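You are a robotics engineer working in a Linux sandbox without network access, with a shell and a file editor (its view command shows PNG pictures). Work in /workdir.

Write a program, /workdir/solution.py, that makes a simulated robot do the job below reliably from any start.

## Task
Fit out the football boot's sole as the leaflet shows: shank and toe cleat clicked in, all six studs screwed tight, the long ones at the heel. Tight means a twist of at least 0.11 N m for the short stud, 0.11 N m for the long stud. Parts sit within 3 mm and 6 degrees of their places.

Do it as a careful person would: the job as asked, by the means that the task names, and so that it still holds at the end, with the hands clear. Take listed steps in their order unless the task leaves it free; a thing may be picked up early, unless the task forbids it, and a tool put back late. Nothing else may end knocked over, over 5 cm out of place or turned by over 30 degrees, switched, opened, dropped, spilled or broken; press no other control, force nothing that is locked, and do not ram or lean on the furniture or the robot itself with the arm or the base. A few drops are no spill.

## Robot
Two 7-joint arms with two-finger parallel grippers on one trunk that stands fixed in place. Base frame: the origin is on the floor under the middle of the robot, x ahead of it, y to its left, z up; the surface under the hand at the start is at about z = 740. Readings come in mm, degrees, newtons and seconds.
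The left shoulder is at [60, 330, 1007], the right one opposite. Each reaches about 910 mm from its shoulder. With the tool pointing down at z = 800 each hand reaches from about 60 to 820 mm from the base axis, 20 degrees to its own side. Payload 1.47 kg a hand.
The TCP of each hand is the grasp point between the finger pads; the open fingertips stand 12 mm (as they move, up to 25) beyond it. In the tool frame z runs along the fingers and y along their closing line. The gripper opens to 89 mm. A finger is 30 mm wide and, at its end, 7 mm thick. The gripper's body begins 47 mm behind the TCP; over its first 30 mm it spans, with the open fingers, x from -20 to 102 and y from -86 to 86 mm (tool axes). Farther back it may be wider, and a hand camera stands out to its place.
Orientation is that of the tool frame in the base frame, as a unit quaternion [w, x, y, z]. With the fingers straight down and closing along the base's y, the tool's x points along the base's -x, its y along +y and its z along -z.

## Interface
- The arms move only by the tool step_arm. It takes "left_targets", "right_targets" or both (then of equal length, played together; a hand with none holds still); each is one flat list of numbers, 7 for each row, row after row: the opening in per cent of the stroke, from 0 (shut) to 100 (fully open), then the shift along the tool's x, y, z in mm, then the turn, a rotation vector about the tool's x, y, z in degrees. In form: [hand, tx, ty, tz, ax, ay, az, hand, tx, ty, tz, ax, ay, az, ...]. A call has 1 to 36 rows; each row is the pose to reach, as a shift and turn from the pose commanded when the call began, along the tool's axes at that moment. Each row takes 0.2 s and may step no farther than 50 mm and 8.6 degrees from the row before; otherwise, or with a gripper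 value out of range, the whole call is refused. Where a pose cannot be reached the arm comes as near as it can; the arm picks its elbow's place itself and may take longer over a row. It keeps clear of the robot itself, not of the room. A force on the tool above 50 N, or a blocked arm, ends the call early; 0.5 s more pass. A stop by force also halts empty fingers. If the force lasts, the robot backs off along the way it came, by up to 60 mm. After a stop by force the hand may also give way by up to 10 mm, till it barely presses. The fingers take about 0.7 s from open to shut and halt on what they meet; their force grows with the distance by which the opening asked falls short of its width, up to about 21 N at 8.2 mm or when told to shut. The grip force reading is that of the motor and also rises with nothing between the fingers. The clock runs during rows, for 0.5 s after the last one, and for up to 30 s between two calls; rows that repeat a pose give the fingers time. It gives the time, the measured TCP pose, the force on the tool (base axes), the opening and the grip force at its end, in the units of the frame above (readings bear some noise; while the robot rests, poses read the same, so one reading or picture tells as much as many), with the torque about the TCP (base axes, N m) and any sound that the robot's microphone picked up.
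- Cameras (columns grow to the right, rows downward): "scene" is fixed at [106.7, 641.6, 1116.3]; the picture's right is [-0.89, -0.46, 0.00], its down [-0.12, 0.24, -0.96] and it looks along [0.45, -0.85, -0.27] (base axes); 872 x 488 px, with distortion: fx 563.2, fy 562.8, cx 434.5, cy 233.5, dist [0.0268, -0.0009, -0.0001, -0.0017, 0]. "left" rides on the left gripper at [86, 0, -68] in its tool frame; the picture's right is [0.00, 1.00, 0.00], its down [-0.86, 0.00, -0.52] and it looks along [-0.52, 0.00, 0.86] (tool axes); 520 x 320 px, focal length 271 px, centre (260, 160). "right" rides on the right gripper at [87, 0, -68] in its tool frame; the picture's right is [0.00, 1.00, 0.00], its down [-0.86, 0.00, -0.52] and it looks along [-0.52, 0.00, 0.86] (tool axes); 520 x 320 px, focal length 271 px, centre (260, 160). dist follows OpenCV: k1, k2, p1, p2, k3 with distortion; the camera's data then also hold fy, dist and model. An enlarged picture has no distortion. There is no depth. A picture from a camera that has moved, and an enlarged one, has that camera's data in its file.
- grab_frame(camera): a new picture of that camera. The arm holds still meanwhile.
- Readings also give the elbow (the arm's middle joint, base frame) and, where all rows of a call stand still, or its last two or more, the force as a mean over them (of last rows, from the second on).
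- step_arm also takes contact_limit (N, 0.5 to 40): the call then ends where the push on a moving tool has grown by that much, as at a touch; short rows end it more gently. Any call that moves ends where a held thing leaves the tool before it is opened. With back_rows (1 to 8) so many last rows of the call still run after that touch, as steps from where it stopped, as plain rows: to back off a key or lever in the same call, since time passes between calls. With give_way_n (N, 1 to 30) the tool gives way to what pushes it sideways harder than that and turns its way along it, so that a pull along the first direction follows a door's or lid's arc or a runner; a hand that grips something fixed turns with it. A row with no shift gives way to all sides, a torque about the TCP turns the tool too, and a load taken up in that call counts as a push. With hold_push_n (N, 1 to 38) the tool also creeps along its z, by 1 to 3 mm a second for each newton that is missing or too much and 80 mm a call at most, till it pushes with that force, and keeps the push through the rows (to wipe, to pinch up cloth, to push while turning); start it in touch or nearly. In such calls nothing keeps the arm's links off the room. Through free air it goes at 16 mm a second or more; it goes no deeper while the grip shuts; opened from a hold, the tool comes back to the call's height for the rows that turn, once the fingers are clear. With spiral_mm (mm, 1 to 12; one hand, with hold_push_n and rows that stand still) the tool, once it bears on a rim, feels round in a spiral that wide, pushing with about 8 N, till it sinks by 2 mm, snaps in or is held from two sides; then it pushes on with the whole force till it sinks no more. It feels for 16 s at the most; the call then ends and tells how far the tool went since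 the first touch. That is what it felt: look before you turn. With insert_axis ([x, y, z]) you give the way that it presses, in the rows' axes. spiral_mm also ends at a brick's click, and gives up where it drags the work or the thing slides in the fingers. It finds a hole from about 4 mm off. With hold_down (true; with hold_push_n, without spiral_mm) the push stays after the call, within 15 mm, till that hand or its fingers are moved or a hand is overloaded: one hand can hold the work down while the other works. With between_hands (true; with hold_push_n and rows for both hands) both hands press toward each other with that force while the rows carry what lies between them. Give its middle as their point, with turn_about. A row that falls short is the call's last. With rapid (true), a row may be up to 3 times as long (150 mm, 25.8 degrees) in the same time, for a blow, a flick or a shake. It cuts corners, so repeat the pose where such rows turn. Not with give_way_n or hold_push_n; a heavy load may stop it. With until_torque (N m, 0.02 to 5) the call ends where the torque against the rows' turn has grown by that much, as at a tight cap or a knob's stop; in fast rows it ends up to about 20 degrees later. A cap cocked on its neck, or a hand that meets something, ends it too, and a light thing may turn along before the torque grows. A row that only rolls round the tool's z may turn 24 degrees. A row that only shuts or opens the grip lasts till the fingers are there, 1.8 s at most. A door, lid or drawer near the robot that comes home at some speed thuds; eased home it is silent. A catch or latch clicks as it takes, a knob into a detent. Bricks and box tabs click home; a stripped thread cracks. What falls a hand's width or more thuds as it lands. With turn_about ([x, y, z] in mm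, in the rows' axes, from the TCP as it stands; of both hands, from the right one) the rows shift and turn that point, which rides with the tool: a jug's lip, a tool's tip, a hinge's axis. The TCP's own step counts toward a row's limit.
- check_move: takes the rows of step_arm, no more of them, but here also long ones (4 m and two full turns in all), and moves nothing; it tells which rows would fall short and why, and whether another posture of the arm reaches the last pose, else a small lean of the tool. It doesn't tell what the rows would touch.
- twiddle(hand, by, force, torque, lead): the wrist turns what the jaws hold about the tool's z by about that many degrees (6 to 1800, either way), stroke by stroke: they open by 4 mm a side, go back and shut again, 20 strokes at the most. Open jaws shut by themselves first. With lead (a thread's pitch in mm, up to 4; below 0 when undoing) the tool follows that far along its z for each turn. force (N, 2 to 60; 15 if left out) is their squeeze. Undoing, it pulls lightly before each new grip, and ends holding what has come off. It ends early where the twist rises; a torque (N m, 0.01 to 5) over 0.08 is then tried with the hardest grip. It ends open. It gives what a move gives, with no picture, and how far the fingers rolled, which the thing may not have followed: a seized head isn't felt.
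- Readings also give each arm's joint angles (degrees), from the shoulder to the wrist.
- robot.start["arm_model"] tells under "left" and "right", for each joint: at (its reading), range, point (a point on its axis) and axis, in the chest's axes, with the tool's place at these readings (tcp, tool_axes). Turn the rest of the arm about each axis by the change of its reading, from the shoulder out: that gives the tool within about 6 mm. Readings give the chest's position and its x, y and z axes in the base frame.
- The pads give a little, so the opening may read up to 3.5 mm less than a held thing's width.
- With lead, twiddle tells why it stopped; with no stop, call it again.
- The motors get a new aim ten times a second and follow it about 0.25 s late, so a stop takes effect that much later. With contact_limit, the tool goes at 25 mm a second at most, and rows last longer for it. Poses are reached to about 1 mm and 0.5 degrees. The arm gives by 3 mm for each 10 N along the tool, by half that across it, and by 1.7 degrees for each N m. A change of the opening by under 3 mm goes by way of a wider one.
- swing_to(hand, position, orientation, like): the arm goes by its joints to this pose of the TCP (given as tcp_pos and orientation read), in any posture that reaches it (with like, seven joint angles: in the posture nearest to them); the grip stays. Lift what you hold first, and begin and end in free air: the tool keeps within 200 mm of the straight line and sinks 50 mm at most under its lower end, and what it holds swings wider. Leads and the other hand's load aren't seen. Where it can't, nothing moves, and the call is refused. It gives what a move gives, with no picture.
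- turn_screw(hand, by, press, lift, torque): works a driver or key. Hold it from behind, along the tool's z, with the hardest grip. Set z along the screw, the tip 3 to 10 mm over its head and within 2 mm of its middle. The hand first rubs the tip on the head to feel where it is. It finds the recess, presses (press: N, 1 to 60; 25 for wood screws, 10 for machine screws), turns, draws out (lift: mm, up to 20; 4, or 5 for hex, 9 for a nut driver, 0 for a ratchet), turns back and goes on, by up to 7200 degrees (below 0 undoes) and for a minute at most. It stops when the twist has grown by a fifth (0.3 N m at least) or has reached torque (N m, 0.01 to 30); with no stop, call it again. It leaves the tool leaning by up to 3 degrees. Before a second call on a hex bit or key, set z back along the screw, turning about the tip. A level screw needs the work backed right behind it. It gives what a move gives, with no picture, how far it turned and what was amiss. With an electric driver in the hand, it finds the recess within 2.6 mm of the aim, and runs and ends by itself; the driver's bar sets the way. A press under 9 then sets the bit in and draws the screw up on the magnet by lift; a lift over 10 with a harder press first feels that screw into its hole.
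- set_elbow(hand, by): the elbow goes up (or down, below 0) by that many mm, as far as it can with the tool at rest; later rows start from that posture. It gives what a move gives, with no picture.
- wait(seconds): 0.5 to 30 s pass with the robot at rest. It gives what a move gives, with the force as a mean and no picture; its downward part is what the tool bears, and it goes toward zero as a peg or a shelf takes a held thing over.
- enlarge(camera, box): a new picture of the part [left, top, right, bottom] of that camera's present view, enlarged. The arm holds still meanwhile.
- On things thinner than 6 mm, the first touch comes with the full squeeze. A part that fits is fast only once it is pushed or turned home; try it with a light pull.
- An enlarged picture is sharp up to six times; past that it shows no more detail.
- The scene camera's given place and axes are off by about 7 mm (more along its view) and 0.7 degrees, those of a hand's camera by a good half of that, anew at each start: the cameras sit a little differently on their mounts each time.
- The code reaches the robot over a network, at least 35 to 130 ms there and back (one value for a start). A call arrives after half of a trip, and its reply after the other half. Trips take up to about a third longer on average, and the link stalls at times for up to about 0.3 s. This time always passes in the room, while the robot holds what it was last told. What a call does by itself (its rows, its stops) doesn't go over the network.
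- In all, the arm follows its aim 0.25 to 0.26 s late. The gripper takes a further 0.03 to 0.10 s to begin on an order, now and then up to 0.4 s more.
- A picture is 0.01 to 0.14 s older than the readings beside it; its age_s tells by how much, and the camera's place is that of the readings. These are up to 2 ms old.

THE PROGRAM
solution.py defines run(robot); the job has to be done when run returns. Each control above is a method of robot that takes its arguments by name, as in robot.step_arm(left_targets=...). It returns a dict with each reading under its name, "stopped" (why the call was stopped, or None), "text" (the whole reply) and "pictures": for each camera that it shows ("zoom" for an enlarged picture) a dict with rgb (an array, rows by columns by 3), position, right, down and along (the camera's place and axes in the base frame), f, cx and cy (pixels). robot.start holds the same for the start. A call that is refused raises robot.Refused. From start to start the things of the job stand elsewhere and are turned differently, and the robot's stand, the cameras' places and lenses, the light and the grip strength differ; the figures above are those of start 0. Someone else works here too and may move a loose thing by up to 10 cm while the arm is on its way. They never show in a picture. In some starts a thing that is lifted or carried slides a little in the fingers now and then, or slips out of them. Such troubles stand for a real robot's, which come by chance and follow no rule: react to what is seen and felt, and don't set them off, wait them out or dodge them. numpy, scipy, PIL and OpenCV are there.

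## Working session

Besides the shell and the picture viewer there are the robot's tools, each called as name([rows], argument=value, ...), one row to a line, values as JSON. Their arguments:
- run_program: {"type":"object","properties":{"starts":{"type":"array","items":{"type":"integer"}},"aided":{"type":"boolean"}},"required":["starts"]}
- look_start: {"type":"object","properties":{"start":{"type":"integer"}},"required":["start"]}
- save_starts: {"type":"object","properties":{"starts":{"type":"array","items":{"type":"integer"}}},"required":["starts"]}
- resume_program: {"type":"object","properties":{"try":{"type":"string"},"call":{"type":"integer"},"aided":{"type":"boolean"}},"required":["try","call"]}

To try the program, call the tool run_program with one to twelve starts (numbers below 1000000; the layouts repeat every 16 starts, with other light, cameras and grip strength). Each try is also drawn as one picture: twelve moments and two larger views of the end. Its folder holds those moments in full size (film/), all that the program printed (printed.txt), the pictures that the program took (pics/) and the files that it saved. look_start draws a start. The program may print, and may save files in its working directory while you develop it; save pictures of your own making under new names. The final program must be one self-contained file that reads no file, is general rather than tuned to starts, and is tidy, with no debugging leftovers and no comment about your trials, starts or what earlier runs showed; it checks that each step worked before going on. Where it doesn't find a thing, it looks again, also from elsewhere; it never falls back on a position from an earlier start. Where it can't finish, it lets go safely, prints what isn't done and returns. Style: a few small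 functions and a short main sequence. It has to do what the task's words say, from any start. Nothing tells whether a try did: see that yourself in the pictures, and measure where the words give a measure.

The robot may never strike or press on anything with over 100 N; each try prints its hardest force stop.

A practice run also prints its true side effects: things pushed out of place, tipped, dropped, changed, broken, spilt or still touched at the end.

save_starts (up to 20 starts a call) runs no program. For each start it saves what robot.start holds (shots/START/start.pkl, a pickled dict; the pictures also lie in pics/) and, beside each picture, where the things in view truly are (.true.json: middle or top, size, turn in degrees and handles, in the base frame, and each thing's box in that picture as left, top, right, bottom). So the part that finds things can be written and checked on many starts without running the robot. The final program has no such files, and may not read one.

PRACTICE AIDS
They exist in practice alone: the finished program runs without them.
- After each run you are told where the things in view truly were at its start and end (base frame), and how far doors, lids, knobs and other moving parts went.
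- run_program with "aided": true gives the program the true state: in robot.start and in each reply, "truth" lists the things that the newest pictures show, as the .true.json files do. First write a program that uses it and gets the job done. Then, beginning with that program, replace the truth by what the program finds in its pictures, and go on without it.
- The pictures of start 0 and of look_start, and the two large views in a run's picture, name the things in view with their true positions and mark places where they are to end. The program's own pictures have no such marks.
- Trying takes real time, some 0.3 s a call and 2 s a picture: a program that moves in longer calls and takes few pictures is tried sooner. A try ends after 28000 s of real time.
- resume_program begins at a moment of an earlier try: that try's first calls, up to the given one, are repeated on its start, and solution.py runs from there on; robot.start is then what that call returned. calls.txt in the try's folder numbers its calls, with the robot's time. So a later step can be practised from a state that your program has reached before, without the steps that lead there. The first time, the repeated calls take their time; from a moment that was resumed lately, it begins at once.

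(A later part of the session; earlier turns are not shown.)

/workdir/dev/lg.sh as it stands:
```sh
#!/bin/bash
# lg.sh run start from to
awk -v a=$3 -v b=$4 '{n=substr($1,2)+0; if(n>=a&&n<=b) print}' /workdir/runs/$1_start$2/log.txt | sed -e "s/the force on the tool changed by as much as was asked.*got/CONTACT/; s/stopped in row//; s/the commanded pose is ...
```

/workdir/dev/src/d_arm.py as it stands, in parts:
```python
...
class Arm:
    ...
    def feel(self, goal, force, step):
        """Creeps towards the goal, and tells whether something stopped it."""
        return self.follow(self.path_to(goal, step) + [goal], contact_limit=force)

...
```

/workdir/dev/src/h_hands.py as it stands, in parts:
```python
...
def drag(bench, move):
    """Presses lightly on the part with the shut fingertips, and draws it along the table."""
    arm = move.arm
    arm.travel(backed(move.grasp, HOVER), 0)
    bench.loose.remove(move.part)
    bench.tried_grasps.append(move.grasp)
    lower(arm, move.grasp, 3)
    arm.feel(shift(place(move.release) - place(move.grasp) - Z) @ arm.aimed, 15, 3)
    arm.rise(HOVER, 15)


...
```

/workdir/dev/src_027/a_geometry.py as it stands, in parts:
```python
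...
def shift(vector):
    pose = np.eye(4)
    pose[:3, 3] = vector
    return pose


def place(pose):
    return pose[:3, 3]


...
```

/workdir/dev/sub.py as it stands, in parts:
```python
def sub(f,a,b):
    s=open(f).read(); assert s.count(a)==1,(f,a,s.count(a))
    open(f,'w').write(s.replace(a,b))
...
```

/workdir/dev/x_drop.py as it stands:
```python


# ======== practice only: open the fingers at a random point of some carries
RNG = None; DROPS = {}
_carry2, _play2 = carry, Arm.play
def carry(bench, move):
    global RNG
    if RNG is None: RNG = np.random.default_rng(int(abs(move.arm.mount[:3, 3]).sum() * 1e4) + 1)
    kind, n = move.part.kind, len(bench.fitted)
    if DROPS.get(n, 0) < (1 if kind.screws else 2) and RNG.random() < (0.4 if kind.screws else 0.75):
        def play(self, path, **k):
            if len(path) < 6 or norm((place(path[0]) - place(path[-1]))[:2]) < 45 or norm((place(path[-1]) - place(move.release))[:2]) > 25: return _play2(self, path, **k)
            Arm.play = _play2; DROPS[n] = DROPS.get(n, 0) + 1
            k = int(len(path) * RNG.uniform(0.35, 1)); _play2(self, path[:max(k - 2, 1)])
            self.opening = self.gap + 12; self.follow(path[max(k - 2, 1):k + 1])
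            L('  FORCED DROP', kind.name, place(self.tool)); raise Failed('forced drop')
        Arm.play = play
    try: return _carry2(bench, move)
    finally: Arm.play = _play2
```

```bash
cd /workdir; dev/lg.sh 027 220 526 900 190 | grep -v "on sole\|none best" | head -60; python3 - <<'P'
import cv2,numpy as np
ims=[cv2.imread(f'runs/027_start220/v{n}.png') for n in (501,519,713)]
ims=[cv2.resize(i,(520,int(520*i.shape[0]/i.shape[1]))) for i in ims]
h=max(i.shape[0] for i in ims)
cv2.imwrite('/tmp/m.png',np.hstack([np.pad(i,((0,h-i.shape[0]),(0,0),(0,0))) for i in ims]))
P
```

```text
[526 911s] right {'contact_limit': 3} [571.6, 30.3, 778.3] F [-0.1, 1, 0.6] gap 0.2 [" 11 (right hand): CONTACT"]
[526 911s] lowered, off [-0.4 0.4 4.8]
[530 918s] right {} [654.4, 16.6, 937.8] F [1.3, 0.3, -0.5] gap 0.2 ['right hand out of reach, approached as far as the arm can: row 4 (row 4: the arm is stretched; short by 23.0 mm and 0.0 
[532 921s] right {} [651.9, 17, 954.2] F [-0.2, -0.3, -0.6] gap 0.2 ['right hand out of reach, approached as far as the arm can: row 2 (row 2: the arm is stretched; short by 7.0 mm and 0.0 d
[555 961s] identify [576.1 15.8 748.1] -> forefoot rail 0.55/0 [560.8 38. 744.6] y120 t0 | true [562, 40, 749] y-62 t14 1s
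[555 961s] hunt True
[555 961s] plan forefoot rail at [560.8 38. 744.6] y120 t0 left cost 10.2 tilt 41->41 roll [ 34. 80. -63.]->[ 33. 89. -57.] side 15 depth -2.2 w 0.0/0 to [600.1 30.2 744.6] y120 t0 6s
[558 979s] left {} [630.2, 115.2, 959.7] F [-0.6, -0.5, -0.1] gap 0.0 ['left hand out of reach, approached as far as the arm can: row 17 (row 17: the arm is stretched; short by 13.0 mm and 3
[560 982s] left {} [627.4, 105.7, 960.1] F [0, -0.7, -0.1] gap 0.0 ['left hand out of reach, approached as far as the arm can: row 3 (row 3: the arm is stretched; short by 8.0 mm and 1.0 deg
[561 983s] approach FAILED: the left arm fell short
[566 992s] plan forefoot rail at [560.8 38. 744.6] y120 t0 right cost 19.5 tilt 54->54 roll [-50. 80. 97.]->[-49. 87. 91.] side 17 depth -1.7 w 0.0/0 to [600.1 30.2 744.6] y120 t0 7s
[575 1020s] identify [560.8 38. 744.6] -> forefoot rail 0.57/1 [561.8 38.5 744.6] y119 t0 | true [562, 40, 749] y-62 t14 1s
[575 1020s] plan forefoot rail at [561.8 38.5 744.6] y119 t0 right cost 7.1 tilt 49->49 roll [-59. 61. 57.]->[-55. 66. 52.] side 15 depth -1.9 w 0.0/0 to [601. 30.7 744.6] y119 t0 7s
[581 1037s] identify [561.8 38.5 744.6] -> forefoot rail 0.57/2 [561.3 38. 744.6] y120 t0 | true [562, 40, 749] y-62 t14 1s
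[581 1037s] plan forefoot rail at [561.3 38. 744.6] y120 t0 right cost 7.1 tilt 49->49 roll [-59. 61. 57.]->[-55. 66. 52.] side 15 depth -1.9 w 0.0/0 to [600.6 30.2 744.6] y120 t0 6s
[588 1056s] right {'contact_limit': 3} [577.3, 33.3, 775.7] F [-0.2, -1.4, 1.3] gap 0.0 [" 12 (right hand): CONTACT"]
[588 1056s] lowered, off [-0.3 1.4 4.5]
[614 1101s] identify [575.7 15.5 748.1] -> forefoot rail 0.56/0 [561.3 37.4 744.6] y120 t0 | true [562, 40, 749] y-62 t14 1s
[614 1101s] hunt True
[614 1101s] plan forefoot rail at [561.3 37.4 744.6] y120 t0 right cost 10.1 tilt 49->49 roll [-59. 61. 57.]->[-55. 66. 52.] side 15 depth -1.9 w 0.0/0 to [600.5 29.6 744.6] y120 t0 7s
[620 1117s] identify [561.3 37.4 744.6] -> forefoot rail 0.58/1 [561.6 38.4 744.6] y119 t0 | true [562, 40, 749] y-62 t14 0s
[620 1117s] plan forefoot rail at [561.6 38.4 744.6] y119 t0 left cost 10.4 tilt 49->49 roll [ 40. 84. -107.]->[ 40. 92. -101.] side 17 depth -1.9 w 0.0/0 to [600.8 30.6 744.6] y119 t0 7s
[629 1144s] identify [561.6 38.4 744.6] -> forefoot rail 0.55/2 [561.7 39.1 744.6] y119 t0 | true [562, 40, 749] y-62 t14 0s
[629 1144s] plan forefoot rail at [561.7 39.1 744.6] y119 t0 left cost 10.4 tilt 49->49 roll [ 40. 84. -107.]->[ 40. 92. -101.] side 17 depth -1.9 w 0.0/0 to [600.9 31.3 744.6] y119 t0 8s
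[636 1165s] left {'contact_limit': 3} [569.6, 43.5, 780.5] F [0.3, 0.6, 1.4] gap 0.0 [" 11 (left hand): CONTACT"]
[636 1165s] lowered, off [0.9 0.2 4.8]
[662 1212s] identify [550. 68.6 748.1] -> forefoot rail 0.54/0 [560.1 43.8 744.6] y118 t0 | true [562, 40, 749] y-62 t14 1s
[662 1212s] hunt True
[662 1212s] plan forefoot rail at [560.1 43.8 744.6] y118 t0 left cost 12.4 tilt 51->51 roll [ 42. 85. 105.]->[ 41. 93. 112.] side -16 depth -1.8 w 0.0/0 to [599.3 36. 744.6] y118 t0 7s
[665 1229s] left {} [642, 164.8, 976.2] F [0.1, 0.7, 0.3] gap 0.0 ['left hand out of reach, approached as far as the arm can: row 15 (row 15: the arm is stretched; short by 12.0 mm and 3.0 d
[667 1231s] left {} [633.9, 121.2, 965.3] F [0.1, 0.4, 0.5] gap 0.0 ['left hand out of reach, approached as far as the arm can: row 3 (row 3: the arm is stretched; short by 19.0 mm and 4.0 d
[668 1233s] approach FAILED: the left arm fell short
[673 1241s] plan forefoot rail at [560.1 43.8 744.6] y118 t0 left cost 15.6 tilt 48->48 roll [ 39. 83. -50.]->[ 38. 91. -44.] side -0 depth -1.9 w 0.0/0 to [599.3 36. 744.6] y118 t0 8s
[674 1253s] left {} [637.2, 182.2, 964.9] F [-0.9, 0.3, 0.5] gap 0.1 ['left hand out of reach, approached as far as the arm can: row 8 (row 8: the arm is stretched; short by 16.0 mm and 6.0 
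[676 1255s] left {} [631.3, 192.9, 960] F [-0.7, -0.5, -0.3] gap 0.1 ['left hand out of reach, approached as far as the arm can: row 2 (row 2: the arm is stretched; short by 7.0 mm and 2.0 d
[677 1256s] approach FAILED: the left arm fell short
[682 1265s] plan forefoot rail at [560.1 43.8 744.6] y118 t0 left cost 16.6 tilt 51->51 roll [ 42. 85. -75.]->[ 41. 93. -68.] side 16 depth -1.8 w 0.0/0 to [599.3 36. 744.6] y118 t0 9s
[683 1277s] left {} [636.7, 78, 957.5] F [0.7, 0.5, -0.3] gap 0.1 ['left hand out of reach, approached as far as the arm can: row 10 (row 10: the arm is stretched; short by 5.0 mm and 6.0 de
[685 1280s] left {} [631.2, 85.4, 959.8] F [-0.5, 0.2, 0.2] gap 0.1 ['left hand out of reach, approached as far as the arm can: row 2 (row 2: the arm is stretched; short by 4.0 mm and 2.0 de
[686 1283s] approach FAILED: the left arm fell short
[691 1292s] plan forefoot rail at [560.1 43.8 744.6] y118 t0 right cost 19.7 tilt 54->54 roll [-50. 80. 97.]->[-49. 87. 90.] side 17 depth -1.7 w 0.0/0 to [599.3 36. 744.6] y118 t0 6s
[700 1316s] identify [560.1 43.8 744.6] -> forefoot rail 0.58/1 [561.5 38.2 744.6] y119 t0 | true [562, 40, 749] y-62 t14 1s
[700 1316s] plan forefoot rail at [561.5 38.2 744.6] y119 t0 right cost 10.1 tilt 49->49 roll [-59. 61. 57.]->[-55. 66. 52.] side 15 depth -1.9 w 0.0/0 to [600.7 30.4 744.6] y119 t0 7s
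[708 1335s] identify [561.5 38.2 744.6] -> forefoot rail 0.58/2 [561.3 38.5 744.6] y119 t0 | true [562, 40, 749] y-62 t14 1s
[708 1335s] plan forefoot rail at [561.3 38.5 744.6] y119 t0 left cost 11.1 tilt 43->43 roll [33. 84. 83.]->[33. 93. 89.] side -16 depth -2.1 w 0.0/0 to [600.6 30.7 744.6] y119 t0 8s
[713 1353s] identify [561.3 38.5 744.6] -> forefoot rail 0.51/3 [560.4 36. 744.6] y125 t0 | true [562, 40, 749] y-62 t14 1s
[713 1353s] plan forefoot rail at [560.4 36. 744.6] y125 t0 right cost 10.1 tilt 48->48 roll [-52. 68. 44.]->[-49. 73. 40.] side -0 depth -1.9 w 0.0/0 to [599.7 28.2 744.6] y125 t0 8s
[714 1364s] left {} [603.9, 26.2, 941.3] F [0.6, 0.1, -0.1] gap 0.0 ['left hand out of reach, approached as far as the arm can: row 4 (row 4: the arm is stretched; short by 20.0 mm and 0.0 d
[726 1383s] identify [560.4 36. 744.6] -> forefoot rail 0.57/3 [562. 38.3 744.6] y119 t0 | true [562, 40, 749] y-62 t14 1s
[726 1383s] plan forefoot rail at [562. 38.3 744.6] y119 t0 right cost 10.1 tilt 49->49 roll [-59. 61. 57.]->[-55. 66. 52.] side 15 depth -1.9 w 0.0/0 to [601.3 30.5 744.6] y119 t0 7s
[733 1403s] right {'contact_limit': 3} [578.5, 32.2, 775.2] F [1.4, 0.5, 0.9] gap 0.0 [" 13 (right hand): CONTACT"]
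[733 1403s] lowered, off [ 0.2 -0. 4. ]
[738 1412s] right {} [685, -96.1, 959.3] F [-0.1, 0.1, 0.1] gap 88.8 ['right hand out of reach, approached as far as the arm can: row 2 (row 2: joint 4 at its end (1 is at the shoulder); sho
[740 1414s] right {} [684.4, -92.1, 961.1] F [0.5, -0.9, -0.6] gap 88.8 ['right hand out of reach, approached as far as the arm can: row 1 (row 1: joint 4 at its end (1 is at the shoulder); 
[742 1417s] right {} [681.9, -84.4, 960.9] F [0.1, -0.2, -0.5] gap 88.8 ['right hand out of reach, approached as far as the arm can: row 2 (row 2: joint 4 at its end (1 is at the shoulder); 
[744 1419s] right {} [679.6, -76.3, 962.2] F [0.3, 0.3, 0.9] gap 88.8 ['right hand out of reach, approached as far as the arm can: row 2 (row 2: joint 4 at its end (1 is at the shoulder); sh
[746 1422s] right {} [676.9, -69.8, 961.9] F [-0.1, 0.8, -0.5] gap 88.8 ['right hand out of reach, approached as far as the arm can: row 2 (row 2: joint 4 at its end (1 is at the shoulder); 
[748 1424s] right {} [673.6, -62.8, 964.1] F [0.5, 0.3, 0.4] gap 88.8 ['right hand out of reach, approached as far as the arm can: row 2 (row 2: joint 4 at its end (1 is at the shoulder); sh
[750 1426s] right {} [672.8, -67.3, 964.5] F [0, -0.6, 0.2] gap 88.8 ['right hand out of reach, approached as far as the arm can: row 1 (row 1: joint 4 at its end (1 is at the shoulder); sho
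[752 1428s] right {} [672.8, -70.7, 965.7] F [-0.1, 0, -0.4] gap 88.8 ['right hand out of reach, approached as far as the arm can: row 1 (row 1: joint 4 at its end (1 is at the shoulder); sh
```

View /tmp/m.png

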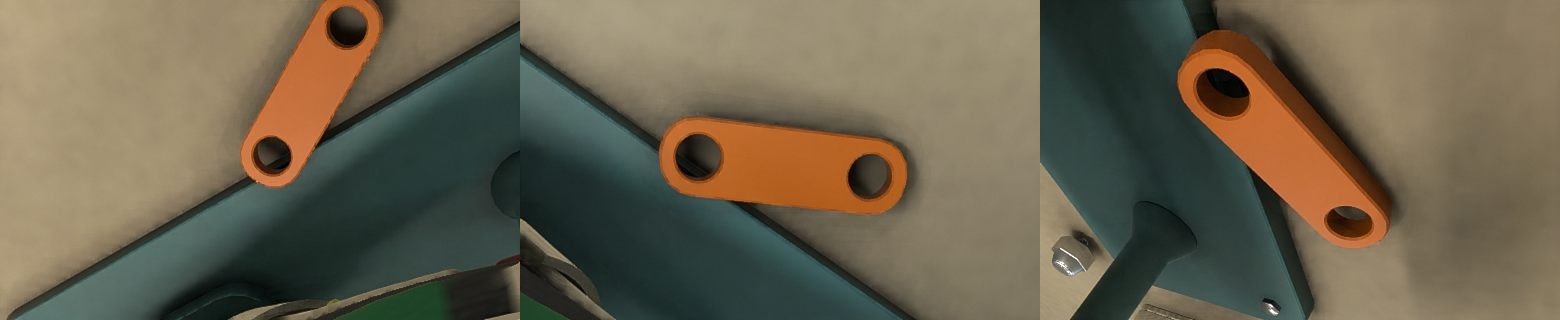

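```bash
cd /workdir/dev; python3 - <<'P'
from sub import *
sub('src/h_hands.py','''    arm.feel(shift(place(move.release) - place(move.grasp) - Z) @ arm.aimed, 15, 3)
''','''    sunk = max(move.grasp[2, 3] - arm.aimed[2, 3], 0)
    arm.feel(shift(-Z * (sunk + 1)) @ move.release, 15, 3)
''')
P
./build.sh dev x_drop.py; awk 'length>120' src/*.py
```

```text
1504 lines
```

run_program(starts=[208,210,211,212,213,214,215,216,217,218,220,223], aided=true)

```text
start 208: the program ran to its end; ended at 701 s after 347 calls; force stops 0; side effects: none; picture: runs/028_start208/film.png
truly, at the start (base frame, mm): forefoot rail middle [761.0, 55.0, 744.0], turned 154.0 degrees; forefoot rail middle [522.0, 222.0, 744.0], turned 22.0 degrees; heel bridge middle [501.0, 135.0, 744.0], turned -116.0 degrees; arch shank middle [697.0, 108.0, 746.0], turned 98.0 degrees; toe cleat middle [585.0, 101.0, 747.0], turned 21.0 degrees; short stud middle [405.0, -94.0, 750.0], turned 161.0 degrees; short stud middle [427.0, -332.0, 750.0], turned -177.0 degrees; short stud middle [655.0, -237.0, 750.0], turned 120.0 degrees; short stud middle [589.0, -325.0, 760.0], turned -39.0 degrees; long stud middle [505.0, -322.0, 752.0], turned 131.0 degrees; long stud middle [585.0, -418.0, 752.0], turned -113.0 degrees
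truly, at the end (base frame, mm): forefoot rail middle [761.0, 55.0, 744.0], turned 154.0 degrees; forefoot rail middle [522.0, 222.0, 744.0], turned 22.0 degrees; heel bridge middle [501.0, 135.0, 744.0], turned -116.0 degrees; arch shank middle [595.0, -58.0, 879.0], turned 90.0 degrees; toe cleat middle [519.0, -88.0, 748.0], turned 16.0 degrees; short stud middle [405.0, -94.0, 750.0], turned 161.0 degrees; short stud middle [427.0, -332.0, 750.0], turned -177.0 degrees; short stud middle [655.0, -237.0, 750.0], turned 120.0 degrees; short stud middle [589.0, -325.0, 760.0], turned -39.0 degrees; long stud middle [505.0, -322.0, 752.0], turned 131.0 degrees; long stud middle [585.0, -418.0, 752.0], turned -113.0 degrees; red scrap tray middle [625.0, 590.0, 760.0], turned -90.0 degrees
Trying again: forced drop.
Trying again: forced drop.
Trying again: the toe cleat is not where it was expected.
Stopped, as no toe cleat was found. Not done: toe cleat, forefoot rail, forefoot rail, heel bridge, short stud, short stud, short stud, short stud, long stud, long stud.

start 210: the program ran to its end; ended at 2316 s after 829 calls; force stops 0; side effects: none; picture: runs/028_start210/film.png
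truly, at the start (base frame, mm): forefoot rail middle [430.0, 65.0, 744.0], turned -1.0 degrees; forefoot rail middle [462.0, 142.0, 744.0], turned -176.0 degrees; heel bridge middle [527.0, 146.0, 744.0], turned -83.0 degrees; arch shank middle [661.0, 163.0, 746.0], turned 90.0 degrees; toe cleat middle [622.0, 196.0, 747.0], turned 88.0 degrees; short stud middle [541.0, -229.0, 760.0], turned -90.0 degrees; short stud middle [398.0, -298.0, 750.0], turned -163.0 degrees; short stud middle [654.0, -200.0, 750.0], turned 116.0 degrees; short stud middle [589.0, -275.0, 760.0], turned -39.0 degrees; long stud middle [466.0, -255.0, 752.0], turned -87.0 degrees; long stud middle [743.0, -218.0, 752.0], turned 142.0 degrees
truly, at the end (base frame, mm): forefoot rail middle [618.0, -71.0, 877.0], turned 90.0 degrees; forefoot rail middle [569.0, -71.0, 877.0], turned 90.0 degrees; heel bridge middle [595.0, 36.0, 877.0], turned 1.0 degrees; arch shank middle [595.0, -8.0, 879.0], turned 90.0 degrees; toe cleat middle [591.0, -127.0, 880.0], turned 90.0 degrees; short stud middle [618.0, -47.0, 885.0], turned 164.0 degrees; short stud middle [618.0, -95.0, 885.0], turned 104.0 degrees; short stud middle [569.0, -95.0, 885.0], turned -15.0 degrees; short stud middle [569.0, -47.0, 885.0], turned -135.0 degrees; long stud middle [574.0, 36.0, 887.0], turned 165.0 degrees; new roughing drum middle [465.0, 680.0, 758.0], turned -90.0 degrees; red scrap tray middle [625.0, 640.0, 760.0], turned -90.0 degrees; brass brush middle [595.0, 880.0, 844.0], turned -90.0 degrees; spindle guard middle [608.0, 880.0, 847.0], turned -90.0 degrees; worn roughing drum middle [595.0, 880.0, 800.0], turned -90.0 degrees
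Trying again: forced drop.
Trying again: forced drop.
Trying again: forced drop.
Trying again: forced drop.
Trying again: forced drop.
Trying again: the right arm was stopped: stopped in row 9 (right hand): the held thing left the tool; the commanded pose is now the measured one.
Stopped, as no long stud was found. Not done: long stud.

start 211: the program ran to its end; ended at 2250 s after 934 calls; force stops 0; side effects: fb stud0 on the floor; picture: runs/028_start211/film.png
truly, at the start (base frame, mm): forefoot rail middle [487.0, 172.0, 744.0], turned -175.0 degrees; forefoot rail middle [566.0, 270.0, 744.0], turned 68.0 degrees; heel bridge middle [380.0, 201.0, 744.0], turned -104.0 degrees; arch shank middle [580.0, 179.0, 746.0], turned 77.0 degrees; toe cleat middle [603.0, 69.0, 747.0], turned 180.0 degrees; short stud middle [407.0, -133.0, 748.0], turned -31.0 degrees; short stud middle [410.0, -269.0, 750.0], turned 161.0 degrees; short stud middle [464.0, -130.0, 748.0], turned -2.0 degrees; short stud middle [566.0, -155.0, 750.0], turned 7.0 degrees; long stud middle [441.0, -225.0, 762.0], turned -22.0 degrees; long stud middle [646.0, -205.0, 752.0], turned -135.0 degrees
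truly, at the end (base frame, mm): forefoot rail middle [469.0, -20.0, 877.0], turned 90.0 degrees; forefoot rail middle [518.0, -20.0, 877.0], turned -90.0 degrees; heel bridge middle [495.0, 86.0, 877.0], turned 180.0 degrees; arch shank middle [495.0, 42.0, 879.0], turned -90.0 degrees; toe cleat middle [491.0, -77.0, 880.0], turned -90.0 degrees; short stud middle [469.0, -45.0, 885.0], turned 102.0 degrees; short stud middle [468.0, 3.0, 885.0], turned 77.0 degrees; short stud middle [518.0, -45.0, 885.0], turned 24.0 degrees; long stud middle [441.0, -225.0, 762.0], turned -22.0 degrees; long stud middle [646.0, -205.0, 752.0], turned -135.0 degrees; red scrap tray middle [525.0, 690.0, 760.0], turned -90.0 degrees; new roughing drum middle [365.0, 730.0, 758.0], turned -90.0 degrees; spindle guard middle [508.0, 930.0, 847.0], turned -90.0 degrees
Trying again: forced drop.
Trying again: forced drop.
Trying again: forced drop.
Trying again: forced drop.
Trying again: forced drop.
Trying again: forced drop.
Trying again: forced drop.
Trying again: the right arm was stopped: stopped in row 12 (right hand): the held thing left the tool; the commanded pose is now the measured one.
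Trying again: forced drop.
Trying again: forced drop.
Trying again: the short stud did not come up.
Trying again: forced drop.
Stopped, as no short stud was found. Not done: short stud, long stud, long stud.

start 212: the program ran to its end; ended at 2180 s after 1024 calls; force stops 0; side effects: none; picture: runs/028_start212/film.png
truly, at the start (base frame, mm): forefoot rail middle [337.0, -50.0, 744.0], turned 136.0 degrees; forefoot rail middle [343.0, 124.0, 744.0], turned 64.0 degrees; heel bridge middle [545.0, 152.0, 744.0], turned -98.0 degrees; arch shank middle [612.0, 301.0, 746.0], turned -162.0 degrees; toe cleat middle [548.0, 89.0, 747.0], turned -124.0 degrees; short stud middle [338.0, -119.0, 750.0], turned 107.0 degrees; short stud middle [392.0, -393.0, 750.0], turned -8.0 degrees; short stud middle [491.0, -216.0, 748.0], turned 102.0 degrees; short stud middle [548.0, -286.0, 750.0], turned -157.0 degrees; long stud middle [402.0, -329.0, 749.0], turned 43.0 degrees; long stud middle [489.0, -371.0, 762.0], turned -5.0 degrees
truly, at the end (base frame, mm): forefoot rail middle [337.0, -50.0, 744.0], turned 136.0 degrees; forefoot rail middle [343.0, 124.0, 744.0], turned 64.0 degrees; heel bridge middle [545.0, 152.0, 744.0], turned -98.0 degrees; arch shank middle [495.0, -58.0, 879.0], turned 90.0 degrees; toe cleat middle [702.0, -190.0, 754.0], turned 174.0 degrees; short stud middle [338.0, -119.0, 750.0], turned 107.0 degrees; short stud middle [392.0, -393.0, 750.0], turned -8.0 degrees; short stud middle [491.0, -216.0, 748.0], turned 102.0 degrees; short stud middle [548.0, -286.0, 750.0], turned -157.0 degrees; long stud middle [402.0, -329.0, 749.0], turned 43.0 degrees; long stud middle [489.0, -371.0, 762.0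], turned -5.0 degrees
Trying again: forced drop.
Trying again: forced drop.
Trying again: the shank has moved too far in the fingers.
Trying again: the left arm was stopped: stopped in row 1 (left hand): the held thing left the tool; the commanded pose is now the measured one.
Trying again: the left arm was stopped: stopped in row 21 (left hand): the held thing left the tool; the commanded pose is now the measured one.
Trying again: the left arm was stopped: stopped in row 8 (left hand): the held thing left the tool; the commanded pose is now the measured one.
Trying again: the shank did not come up.
Trying again: forced drop.
Trying again: forced drop.
Trying again: the toe cleat is not where it was expected.
Trying again: the toe cleat is not where it was expected.
Trying again: the toe cleat is not where it was expected.
Trying again: the toe cleat is not where it was expected.
Trying again: the toe cleat is not where it was expected.
Trying again: the toe cleat is not where it was expected.
Trying again: the toe cleat is not where it was expected.
Trying again: the toe cleat is not where it was expected.
Trying again: the toe cleat is not where it was expected.
Trying again: the fingers cannot get at the toe cleat.
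Trying again: the toe cleat is not where it was expected.
Trying again: the toe cleat is not where it was expected.
Trying again: the fingers cannot get at the toe cleat.
Trying again: the toe cleat is not where it was expected.
Stopped, as the toe cleat could not be fitted. Not done: toe cleat, forefoot rail, forefoot rail, heel bridge, short stud, short stud, short stud, short stud, long stud, long stud.

start 213: the program ran to its end; ended at 424 s after 230 calls; force stops 0; side effects: none; picture: runs/028_start213/film.png
truly, at the start (base frame, mm): forefoot rail middle [342.0, 10.0, 744.0], turned 76.0 degrees; forefoot rail middle [625.0, 193.0, 744.0], turned 74.0 degrees; heel bridge middle [575.0, 320.0, 744.0], turned -55.0 degrees; arch shank middle [678.0, 301.0, 746.0], turned 118.0 degrees; toe cleat middle [730.0, 254.0, 747.0], turned -141.0 degrees; short stud middle [455.0, 4.0, 750.0], turned 133.0 degrees; short stud middle [415.0, -190.0, 750.0], turned 54.0 degrees; short stud middle [539.0, -129.0, 760.0], turned -56.0 degrees; short stud middle [539.0, -175.0, 760.0], turned -39.0 degrees; long stud middle [377.0, -139.0, 752.0], turned -168.0 degrees; long stud middle [458.0, -251.0, 750.0], turned -81.0 degrees
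truly, at the end (base frame, mm): forefoot rail middle [342.0, 10.0, 744.0], turned 76.0 degrees; forefoot rail middle [625.0, 193.0, 744.0], turned 74.0 degrees; heel bridge middle [575.0, 320.0, 744.0], turned -55.0 degrees; arch shank middle [545.0, 92.0, 879.0], turned 90.0 degrees; toe cleat middle [586.0, 113.0, 755.0], turned -35.0 degrees; short stud middle [455.0, 4.0, 750.0], turned 133.0 degrees; short stud middle [415.0, -190.0, 750.0], turned 54.0 degrees; short stud middle [539.0, -129.0, 760.0], turned -56.0 degrees; short stud middle [539.0, -175.0, 760.0], turned -39.0 degrees; long stud middle [377.0, -139.0, 752.0], turned -168.0 degrees; long stud middle [458.0, -251.0, 750.0], turned -81.0 degrees
Trying again: the left arm was stopped: stopped in row 21 (left hand): the held thing left the tool; the commanded pose is now the measured one.
Stopped, as no toe cleat was found. Not done: toe cleat, forefoot rail, forefoot rail, heel bridge, short stud, short stud, short stud, short stud, long stud, long stud.

start 214: the program ran to its end; ended at 2580 s after 872 calls; force stops 0; side effects: none; picture: runs/028_start214/film.png
truly, at the start (base frame, mm): forefoot rail middle [553.0, 146.0, 744.0], turned 153.0 degrees; forefoot rail middle [348.0, 275.0, 744.0], turned 49.0 degrees; heel bridge middle [417.0, 247.0, 744.0], turned -73.0 degrees; arch shank middle [601.0, 418.0, 746.0], turned -59.0 degrees; toe cleat middle [572.0, 326.0, 747.0], turned 154.0 degrees; short stud middle [291.0, 29.0, 750.0], turned -3.0 degrees; short stud middle [391.0, -221.0, 760.0], turned -73.0 degrees; short stud middle [353.0, 13.0, 750.0], turned 127.0 degrees; short stud middle [439.0, -175.0, 760.0], turned -39.0 degrees; long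 stud middle [281.0, -34.0, 752.0], turned -66.0 degrees; long stud middle [527.0, -227.0, 752.0], turned 62.0 degrees; leaflet middle [736.0, 145.0, 873.0], turned -95.0 degrees
truly, at the end (base frame, mm): forefoot rail middle [467.0, 29.0, 877.0], turned 90.0 degrees; forefoot rail middle [419.0, 29.0, 877.0], turned 90.0 degrees; heel bridge middle [445.0, 136.0, 877.0], turned 180.0 degrees; arch shank middle [445.0, 92.0, 879.0], turned 90.0 degrees; toe cleat middle [441.0, -27.0, 880.0], turned 90.0 degrees; short stud middle [418.0, 53.0, 885.0], turned -74.0 degrees; short stud middle [467.0, 5.0, 885.0], turned 165.0 degrees; short stud middle [467.0, 53.0, 885.0], turned -45.0 degrees; short stud middle [418.0, 5.0, 885.0], turned -136.0 degrees; long stud middle [424.0, 136.0, 887.0], turned -135.0 degrees; long stud middle [465.0, 136.0, 887.0], turned 16.0 degrees; red scrap tray middle [475.0, 740.0, 760.0], turned -90.0 degrees
Trying again: forced drop.
Trying again: forced drop.
Trying again: forced drop.
Trying again: forced drop.
Trying again: forced drop.
Trying again: forced drop.
Trying again: forced drop.
Trying again: forced drop.
Trying again: forced drop.

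start 215: the program ran to its end; ended at 2540 s after 1083 calls; force stops 0; side effects: fb stud1 on the floor; picture: runs/028_start215/film.png
truly, at the start (base frame, mm): forefoot rail middle [535.0, 280.0, 744.0], turned 109.0 degrees; forefoot rail middle [523.0, 134.0, 744.0], turned 133.0 degrees; heel bridge middle [761.0, 231.0, 744.0], turned -64.0 degrees; arch shank middle [686.0, 327.0, 746.0], turned -122.0 degrees; toe cleat middle [786.0, 122.0, 747.0], turned 103.0 degrees; short stud middle [493.0, -60.0, 750.0], turned -178.0 degrees; short stud middle [529.0, -315.0, 750.0], turned 162.0 degrees; short stud middle [639.0, -179.0, 760.0], turned -56.0 degrees; short stud middle [639.0, -225.0, 760.0], turned -39.0 degrees; long stud middle [480.0, -237.0, 752.0], turned -95.0 degrees; long stud middle [639.0, -271.0, 762.0], turned -5.0 degrees
truly, at the end (base frame, mm): forefoot rail middle [618.0, -21.0, 877.0], turned 90.0 degrees; forefoot rail middle [667.0, -21.0, 877.0], turned 89.0 degrees; heel bridge middle [646.0, 86.0, 877.0], turned 180.0 degrees; arch shank middle [645.0, 42.0, 879.0], turned 90.0 degrees; toe cleat middle [641.0, -77.0, 880.0], turned 90.0 degrees; short stud middle [618.0, -45.0, 885.0], turned 44.0 degrees; short stud middle [620.0, -83.0, 757.0], turned -151.0 degrees; short stud middle [667.0, -45.0, 885.0], turned -138.0 degrees; long stud middle [480.0, -237.0, 752.0], turned -95.0 degrees; long stud middle [639.0, -271.0, 762.0], turned -5.0 degrees; red scrap tray middle [675.0, 690.0, 760.0], turned -90.0 degrees
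Trying again: forced drop.
Trying again: forced drop.
Trying again: forced drop.
Trying again: forced drop.
Trying again: the forefoot rail has moved too far in the fingers.
Trying again: forced drop.
Trying again: forced drop.
Trying again: forced drop.
Trying again: forced drop.
Trying again: the heel bridge has moved too far in the fingers.
Trying again: forced drop.
Trying again: forced drop.
Trying again: the fingers cannot get at the short stud.
Stopped, as no short stud was found. Not done: short stud, short stud, long stud, long stud.

start 216: the program ran to its end; ended at 3247 s after 1169 calls; force stops 0; side effects: none; picture: runs/028_start216/film.png
truly, at the start (base frame, mm): forefoot rail middle [557.0, 97.0, 744.0], turned 155.0 degrees; forefoot rail middle [343.0, 40.0, 744.0], turned -129.0 degrees; heel bridge middle [431.0, 303.0, 744.0], turned -70.0 degrees; arch shank middle [552.0, 396.0, 746.0], turned 6.0 degrees; toe cleat middle [536.0, 308.0, 747.0], turned 7.0 degrees; short stud middle [361.0, -115.0, 750.0], turned -141.0 degrees; short stud middle [253.0, -187.0, 750.0], turned 50.0 degrees; short stud middle [537.0, 43.0, 750.0], turned -12.0 degrees; short stud middle [582.0, -111.0, 750.0], turned -74.0 degrees; long stud middle [255.0, -118.0, 752.0], turned -48.0 degrees; long stud middle [597.0, -221.0, 752.0], turned -162.0 degrees; leaflet middle [730.0, 21.0, 873.0], turned -90.0 degrees
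truly, at the end (base frame, mm): forefoot rail middle [468.0, 29.0, 877.0], turned 90.0 degrees; forefoot rail middle [418.0, 29.0, 877.0], turned -90.0 degrees; heel bridge middle [445.0, 136.0, 877.0], turned 0.0 degrees; arch shank middle [445.0, 92.0, 879.0], turned 90.0 degrees; toe cleat middle [441.0, -27.0, 880.0], turned -90.0 degrees; short stud middle [418.0, 53.0, 885.0], turned 103.0 degrees; short stud middle [418.0, 5.0, 885.0], turned -75.0 degrees; short stud middle [467.0, 5.0, 885.0], turned -108.0 degrees; short stud middle [467.0, 53.0, 885.0], turned 14.0 degrees; long stud middle [424.0, 136.0, 887.0], turned -135.0 degrees; long stud middle [465.0, 136.0, 887.0], turned -166.0 degrees
Trying again: forced drop.
Trying again: forced drop.
Trying again: forced drop.
Trying again: forced drop.
Trying again: the toe cleat is not where it was expected.
Trying again: forced drop.
Trying again: forced drop.
Trying again: the forefoot rail has moved too far in the fingers.
Trying again: forced drop.
Trying again: forced drop.
Trying again: forced drop.
Trying again: forced drop.
Trying again: forced drop.
Trying again: the short stud is not where it was expected.
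Trying again: forced drop.

start 217: the program ran to its end; ended at 759 s after 417 calls; force stops 0; side effects: none; picture: runs/028_start217/film.png
truly, at the start (base frame, mm): forefoot rail middle [627.0, 258.0, 744.0], turned 81.0 degrees; forefoot rail middle [468.0, 304.0, 744.0], turned -137.0 degrees; heel bridge middle [542.0, 155.0, 744.0], turned -87.0 degrees; arch shank middle [448.0, 213.0, 746.0], turned -109.0 degrees; toe cleat middle [706.0, 10.0, 747.0], turned 166.0 degrees; short stud middle [422.0, -163.0, 750.0], turned 45.0 degrees; short stud middle [409.0, -351.0, 750.0], turned 136.0 degrees; short stud middle [526.0, -177.0, 750.0], turned 32.0 degrees; short stud middle [539.0, -275.0, 760.0], turned -39.0 degrees; long stud middle [358.0, -281.0, 752.0], turned -81.0 degrees; long stud middle [539.0, -321.0, 762.0], turned -5.0 degrees
truly, at the end (base frame, mm): forefoot rail middle [583.0, 30.0, 753.0], turned 86.0 degrees; forefoot rail middle [567.0, -71.0, 877.0], turned 90.0 degrees; heel bridge middle [542.0, 155.0, 744.0], turned -87.0 degrees; arch shank middle [545.0, -8.0, 879.0], turned 90.0 degrees; toe cleat middle [541.0, -127.0, 880.0], turned -90.0 degrees; short stud middle [422.0, -163.0, 750.0], turned 45.0 degrees; short stud middle [409.0, -351.0, 750.0], turned 136.0 degrees; short stud middle [526.0, -177.0, 750.0], turned 32.0 degrees; short stud middle [539.0, -275.0, 760.0], turned -39.0 degrees; long stud middle [358.0, -281.0, 752.0], turned -81.0 degrees; long stud middle [539.0, -321.0, 762.0], turned -5.0 degrees
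Trying again: forced drop.
Trying again: forced drop.
Trying again: the toe cleat is not clicked in.
Trying again: the toe cleat is not clicked in.
Trying again: forced drop.
Trying again: forced drop.
Stopped, as no forefoot rail was found. Not done: forefoot rail, heel bridge, short stud, short stud, short stud, short stud, long stud, long stud.

start 218: the program ran to its end; ended at 1379 s after 643 calls; force stops 0; side effects: none; picture: runs/028_start218/film.png
truly, at the start (base frame, mm): forefoot rail middle [562.0, 124.0, 744.0], turned 9.0 degrees; forefoot rail middle [367.0, 381.0, 744.0], turned -150.0 degrees; heel bridge middle [340.0, 221.0, 744.0], turned -90.0 degrees; arch shank middle [683.0, 339.0, 746.0], turned 171.0 degrees; toe cleat middle [551.0, 307.0, 747.0], turned -103.0 degrees; short stud middle [292.0, 32.0, 750.0], turned -95.0 degrees; short stud middle [418.0, -266.0, 750.0], turned 109.0 degrees; short stud middle [557.0, -110.0, 750.0], turned 140.0 degrees; short stud middle [554.0, -44.0, 750.0], turned 96.0 degrees; long stud middle [256.0, -154.0, 752.0], turned 99.0 degrees; long stud middle [628.0, -108.0, 752.0], turned 9.0 degrees
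truly, at the end (base frame, mm): forefoot rail middle [562.0, 124.0, 744.0], turned 9.0 degrees; forefoot rail middle [367.0, 381.0, 744.0], turned -150.0 degrees; heel bridge middle [340.0, 221.0, 744.0], turned -90.0 degrees; arch shank middle [445.0, 92.0, 879.0], turned -90.0 degrees; toe cleat middle [443.0, 52.0, 880.0], turned 65.0 degrees; short stud middle [292.0, 32.0, 750.0], turned -95.0 degrees; short stud middle [418.0, -266.0, 750.0], turned 109.0 degrees; short stud middle [554.0, -44.0, 750.0], turned 96.0 degrees; long stud middle [256.0, -154.0, 752.0], turned 99.0 degrees; long stud middle [628.0, -108.0, 752.0], turned 9.0 degrees
Trying again: forced drop.
Trying again: forced drop.
Trying again: the shank did not come up.
Trying again: forced drop.
Trying again: the fingers cannot get at the toe cleat.
Stopped, as no toe cleat was found. Not done: toe cleat, forefoot rail, forefoot rail, heel bridge, short stud, short stud, short stud, short stud, long stud, long stud.

start 220: the program ran to its end; ended at 2310 s after 801 calls; force stops 0; side effects: none; picture: runs/028_start220/film.png
truly, at the start (base frame, mm): forefoot rail middle [347.0, 145.0, 744.0], turned -145.0 degrees; forefoot rail middle [585.0, 212.0, 744.0], turned -150.0 degrees; heel bridge middle [413.0, 229.0, 744.0], turned -113.0 degrees; arch shank middle [610.0, 307.0, 746.0], turned -166.0 degrees; toe cleat middle [666.0, 278.0, 747.0], turned 39.0 degrees; short stud middle [353.0, -10.0, 750.0], turned -120.0 degrees; short stud middle [411.0, -252.0, 750.0], turned -105.0 degrees; short stud middle [415.0, -46.0, 750.0], turned -8.0 degrees; short stud middle [489.0, -175.0, 760.0], turned -39.0 degrees; long stud middle [350.0, -170.0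, 752.0], turned 76.0 degrees; long stud middle [529.0, -228.0, 749.0], turned -62.0 degrees
truly, at the end (base frame, mm): forefoot rail middle [468.0, 29.0, 877.0], turned 90.0 degrees; forefoot rail middle [518.0, 29.0, 877.0], turned 90.0 degrees; heel bridge middle [495.0, 136.0, 877.0], turned -180.0 degrees; arch shank middle [495.0, 92.0, 879.0], turned -90.0 degrees; toe cleat middle [491.0, -27.0, 880.0], turned -90.0 degrees; short stud middle [517.0, 53.0, 885.0], turned -136.0 degrees; short stud middle [469.0, 5.0, 885.0], turned 166.0 degrees; short stud middle [469.0, 53.0, 885.0], turned 44.0 degrees; short stud middle [517.0, 5.0, 885.0], turned -136.0 degrees; long stud middle [475.0, 136.0, 887.0], turned -14.0 degrees; long stud middle [516.0, 136.0, 887.0], turned -135.0 degrees
Trying again: forced drop.
Trying again: forced drop.
Trying again: the left arm was stopped: stopped in row 1 (left hand): the held thing left the tool; the commanded pose is now the measured one.
Trying again: forced drop.
Trying again: forced drop.
Trying again: forced drop.
Trying again: forced drop.
Trying again: forced drop.

start 223: the program ran to its end; ended at 2130 s after 731 calls; force stops 0; side effects: none; picture: runs/028_start223/film.png
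truly, at the start (base frame, mm): forefoot rail middle [364.0, 242.0, 744.0], turned 170.0 degrees; forefoot rail middle [306.0, 41.0, 744.0], turned -25.0 degrees; heel bridge middle [535.0, 178.0, 744.0], turned -62.0 degrees; arch shank middle [581.0, 322.0, 746.0], turned 115.0 degrees; toe cleat middle [600.0, 3.0, 747.0], turned -20.0 degrees; short stud middle [355.0, -238.0, 750.0], turned -149.0 degrees; short stud middle [309.0, -257.0, 750.0], turned -128.0 degrees; short stud middle [440.0, -182.0, 748.0], turned -7.0 degrees; short stud middle [543.0, -138.0, 750.0], turned 109.0 degrees; long stud middle [243.0, -287.0, 752.0], turned -83.0 degrees; long stud middle [439.0, -321.0, 762.0], turned -5.0 degrees
truly, at the end (base frame, mm): forefoot rail middle [468.0, -70.0, 877.0], turned -90.0 degrees; forefoot rail middle [418.0, -71.0, 877.0], turned 90.0 degrees; heel bridge middle [445.0, 36.0, 877.0], turned 0.0 degrees; arch shank middle [445.0, -8.0, 879.0], turned 90.0 degrees; toe cleat middle [441.0, -127.0, 880.0], turned -90.0 degrees; short stud middle [419.0, -47.0, 885.0], turned 104.0 degrees; short stud middle [468.0, -95.0, 885.0], turned 164.0 degrees; short stud middle [468.0, -47.0, 885.0], turned -40.0 degrees; short stud middle [419.0, -95.0, 885.0], turned 46.0 degrees; long stud middle [465.0, 36.0, 887.0], turned 165.0 degrees; long stud middle [424.0, 36.0, 887.0], turned -74.0 degrees; red scrap tray middle [475.0, 640.0, 760.0], turned -90.0 degrees; new roughing drum middle [315.0, 680.0, 758.0], turned -90.0 degrees
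Trying again: the shank is not where it was expected.
Trying again: forced drop.
Trying again: forced drop.
Trying again: forced drop.
Trying again: forced drop.
Trying again: forced drop.
```

```bash
cd /workdir; cp -r dev/src dev/src_028; dev/lg.sh 028 208 100 400 170 | grep -v "on sole" | tail -32 | cut -c1-170; echo; dev/lg.sh 028 213 90 400 170 | grep -v "on sole" | tail -12;  echo; dev/lg.sh 028 210 690 900 170 | grep -v "on sole" | head -20
```

```text
[154 306s] hunt True
[154 306s] plan toe cleat at [534.6 -89.9 749.3] y106 t0 right cost 7.0 tilt 49->49 roll [ 75. 51. -48.]->[ 72. 52. -50.] side -16 depth -3.3 w 0.0/0 to [495.4 -82.1 749.
[160 332s] identify [534.6 -89.9 749.3] -> toe cleat 0.68/1 [533.8 -90.5 749.3] y107 t0 | true [534, -90, 747] y16 t0 1s
[160 332s] plan toe cleat at [533.8 -90.5 749.3] y107 t0 right cost 7.0 tilt 49->49 roll [ 75. 51. -48.]->[ 72. 52. -51.] side -16 depth -3.3 w 0.0/0 to [494.6 -82.7 749.
[166 350s] right {'contact_limit': 3} [517.4, -93.5, 776.3] F [0.3, -0.3, -0.1] gap 0.0 [" 18 (right hand): CONTACT"]
[166 350s] lowered, off [ 0.7 -0.2 -1.8]
[169 355s] identify ['toe cleat'] [494.6 -82.7 749.3] -> none best 0.27 | true [519, -88, 748] y16 t40 1s
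[172 361s] identify ['toe cleat'] [494.6 -82.7 749.3] -> none best 0.28 | true [519, -88, 748] y16 t40 1s
[174 365s] identify ['toe cleat'] [494.6 -82.7 749.3] -> none best 0.50 | true [519, -88, 748] y16 t40 1s
[177 372s] identify ['toe cleat'] [494.6 -82.7 749.3] -> none best 0.51 | true [519, -88, 748] y16 t40 1s
[182 382s] identify ['toe cleat'] [ 590.8 -176.9 882.3] -> none best 0.58 | true [519, -88, 748] y16 t40 2s
[190 398s] identify ['toe cleat'] [516.2 -75.3 748.3] -> none best 0.50 | true [519, -88, 748] y16 t40 1s
[191 398s] identify ['toe cleat'] [ 520.5 -103.1 748.3] -> none best 0.50 | true [519, -88, 748] y16 t40 0s
[198 414s] identify ['toe cleat'] [517.1 -76.5 748.3] -> none best 0.47 | true [519, -88, 748] y16 t40 1s
[199 414s] identify ['toe cleat'] [ 521.8 -104.8 748.3] -> none best 0.47 | true [519, -88, 748] y16 t40 1s
[229 479s] identify ['toe cleat'] [521.4 -98.9 748.3] -> none best 0.48 | true [519, -88, 748] y16 t40 1s
[230 479s] identify ['toe cleat'] [513.4 -72.4 748.3] -> none best 0.47 | true [519, -88, 748] y16 t40 1s
[235 491s] identify ['toe cleat'] [516. -75.9 748.3] -> none best 0.47 | true [519, -88, 748] y16 t40 1s
[236 491s] identify ['toe cleat'] [ 522.7 -102.8 748.3] -> none best 0.47 | true [519, -88, 748] y16 t40 1s
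[249 515s] identify ['toe cleat'] [515.5 -75.9 748.3] -> none best 0.26 | true [519, -88, 748] y16 t40 1s
[254 522s] identify ['toe cleat'] [ 517.6 -103. 748.3] -> none best 0.38 | true [519, -88, 748] y16 t40 1s
[255 522s] identify ['toe cleat'] [512.9 -69.6 748.3] -> none best 0.42 | true [519, -88, 748] y16 t40 1s
[269 547s] identify ['toe cleat'] [515.1 -75.9 748.3] -> none best 0.52 | true [519, -88, 748] y16 t40 1s
[270 547s] identify ['toe cleat'] [ 520.1 -103.8 748.3] -> none best 0.52 | true [519, -88, 748] y16 t40 1s
[277 562s] identify ['toe cleat'] [517.1 -76.2 748.3] -> none best 0.42 | true [519, -88, 748] y16 t40 1s
[278 562s] identify ['toe cleat'] [ 520.3 -104.9 748.3] -> none best 0.42 | true [519, -88, 748] y16 t40 1s
[309 621s] identify ['toe cleat'] [515.4 -75.3 748.3] -> none best 0.49 | true [519, -88, 748] y16 t40 1s
[310 621s] identify ['toe cleat'] [ 520.2 -104. 748.3] -> none best 0.50 | true [519, -88, 748] y16 t40 1s
[317 637s] identify ['toe cleat'] [515.4 -75.3 748.3] -> none best 0.45 | true [519, -88, 748] y16 t40 1s
[318 637s] identify ['toe cleat'] [ 521.1 -104. 748.3] -> none best 0.45 | true [519, -88, 748] y16 t40 1s
[345 696s] hunt False
[345 696s] do_step FAILED: no toe cleat was found

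[95 171s] plan toe cleat at [729.5 254.3 749.1] y130 t0 left cost 2.9 tilt 10->10 roll [ 11. 44. -54.]->[-8. 49. 45.] side 0 depth 3.0 w 11.7/26 to [540.9 -27.1 882.1] y-
[98 180s] identify [729.5 254.3 749.1] -> toe cleat 0.73/1 [730.4 254.4 749.1] y129 t0 | true [730, 254, 747] y-141 t0 1s
[98 180s] plan toe cleat at [730.4 254.4 749.1] y129 t0 left cost 2.4 tilt 10->10 roll [ 11. 44. -54.]->[-8. 49. 45.] side -0 depth 3.0 w 11.7/26 to [540.9 -27.1 882.1] y
[107 194s] picked gap 11.9 of 11.7
[109 199s] left {} [577.2, 40.1, 935.2] F [-1, -1, -1.1] gap 0.0 ['heard: thud', ' 21 (left hand): the held thing left the tool; ']
[109 199s] carry FAILED: the left arm was stopped: 21 (left hand): the held thing left the tool; 
[115 208s] identify ['toe cleat'] [540.9 -27.1 882.1] -> none best 0.58 | true [586, 113, 755] y-35 t90 1s
[126 226s] identify ['toe cleat'] [595.1 114.2 748.1] -> none best 0.63 | true [586, 113, 755] y-35 t90 1s
[204 378s] identify ['toe cleat'] [593.4 101.6 748.1] -> none best 0.69 | true [586, 113, 755] y-35 t90 1s
[209 387s] identify ['toe cleat'] [595.8 104.2 748.1] -> none best 0.53 | true [586, 113, 755] y-35 t90 1s
[228 421s] hunt False
[228 421s] do_step FAILED: no toe cleat was found

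[700 2031s] identify ['long stud'] [ 557.1 -204.2 748.3] -> none best 0.21 | true [574, 36, 887] y165 t0 2s
[701 2031s] identify ['long stud'] [ 355. -196.8 748.3] -> none best 0.39 | true [574, 36, 887] y165 t0 1s
[702 2031s] identify ['long stud'] [ 599. -197.2 748.3] -> none best 0.22 | true [574, 36, 887] y165 t0 3s
[707 2045s] identify ['long stud'] [811.2 76.1 748.3] -> none best 0.25 | true [574, 36, 887] y165 t0 1s
[712 2053s] identify ['long stud'] [ 566.1 -349. 748.3] -> none best 0.17 | true [574, 36, 887] y165 t0 2s
[713 2053s] identify ['long stud'] [ 541.1 -275.9 748.3] -> none best 0.22 | true [574, 36, 887] y165 t0 3s
[716 2062s] identify ['long stud'] [ 599. -351.6 748.3] -> none best 0.25 | true [574, 36, 887] y165 t0 2s
[717 2062s] identify ['long stud'] [ 826. -344.6 748.3] -> none best 0.26 | true [574, 36, 887] y165 t0 1s
[718 2062s] identify ['long stud'] [ 524.8 -217.1 748.3] -> none best 0.18 | true [574, 36, 887] y165 t0 3s
[723 2077s] identify ['long stud'] [ 613.7 -116.3 881.3] -> none best 0.38 | true [574, 36, 887] y165 t0 4s
[724 2077s] identify ['long stud'] [816.7 69.5 748.3] -> none best 0.33 | true [574, 36, 887] y165 t0 1s
[729 2092s] identify ['long stud'] [ 432.5 -396.1 748.3] -> none best 0.26 | true [574, 36, 887] y165 t0 1s
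[730 2092s] identify ['long stud'] [615.3 52.8 881.3] -> none best 0.33 | true [574, 36, 887] y165 t0 3s
[731 2092s] identify ['long stud'] [ 527.8 -354.8 748.3] -> none best 0.23 | true [574, 36, 887] y165 t0 2s
[732 2092s] identify ['long stud'] [ 530. -205.2 748.3] -> none best 0.27 | true [574, 36, 887] y165 t0 2s
[733 2092s] identify ['long stud'] [344.3 49.9 748.3] -> none best 0.19 | true [574, 36, 887] y165 t0 1s
[740 2113s] identify ['long stud'] [ 568.3 -403.4 748.3] -> none best 0.25 | true [574, 36, 887] y165 t0 1s
[741 2113s] identify ['long stud'] [ 603.1 -356.2 748.3] -> none best 0.23 | true [574, 36, 887] y165 t0 2s
[742 2113s] identify ['long stud'] [811.3 65. 748.3] -> none best 0.23 | true [574, 36, 887] y165 t0 1s
[751 2133s] identify ['long stud'] [810.4 70. 748.3] -> none best 0.17 | true [574, 36, 887] y165 t0 1s
```

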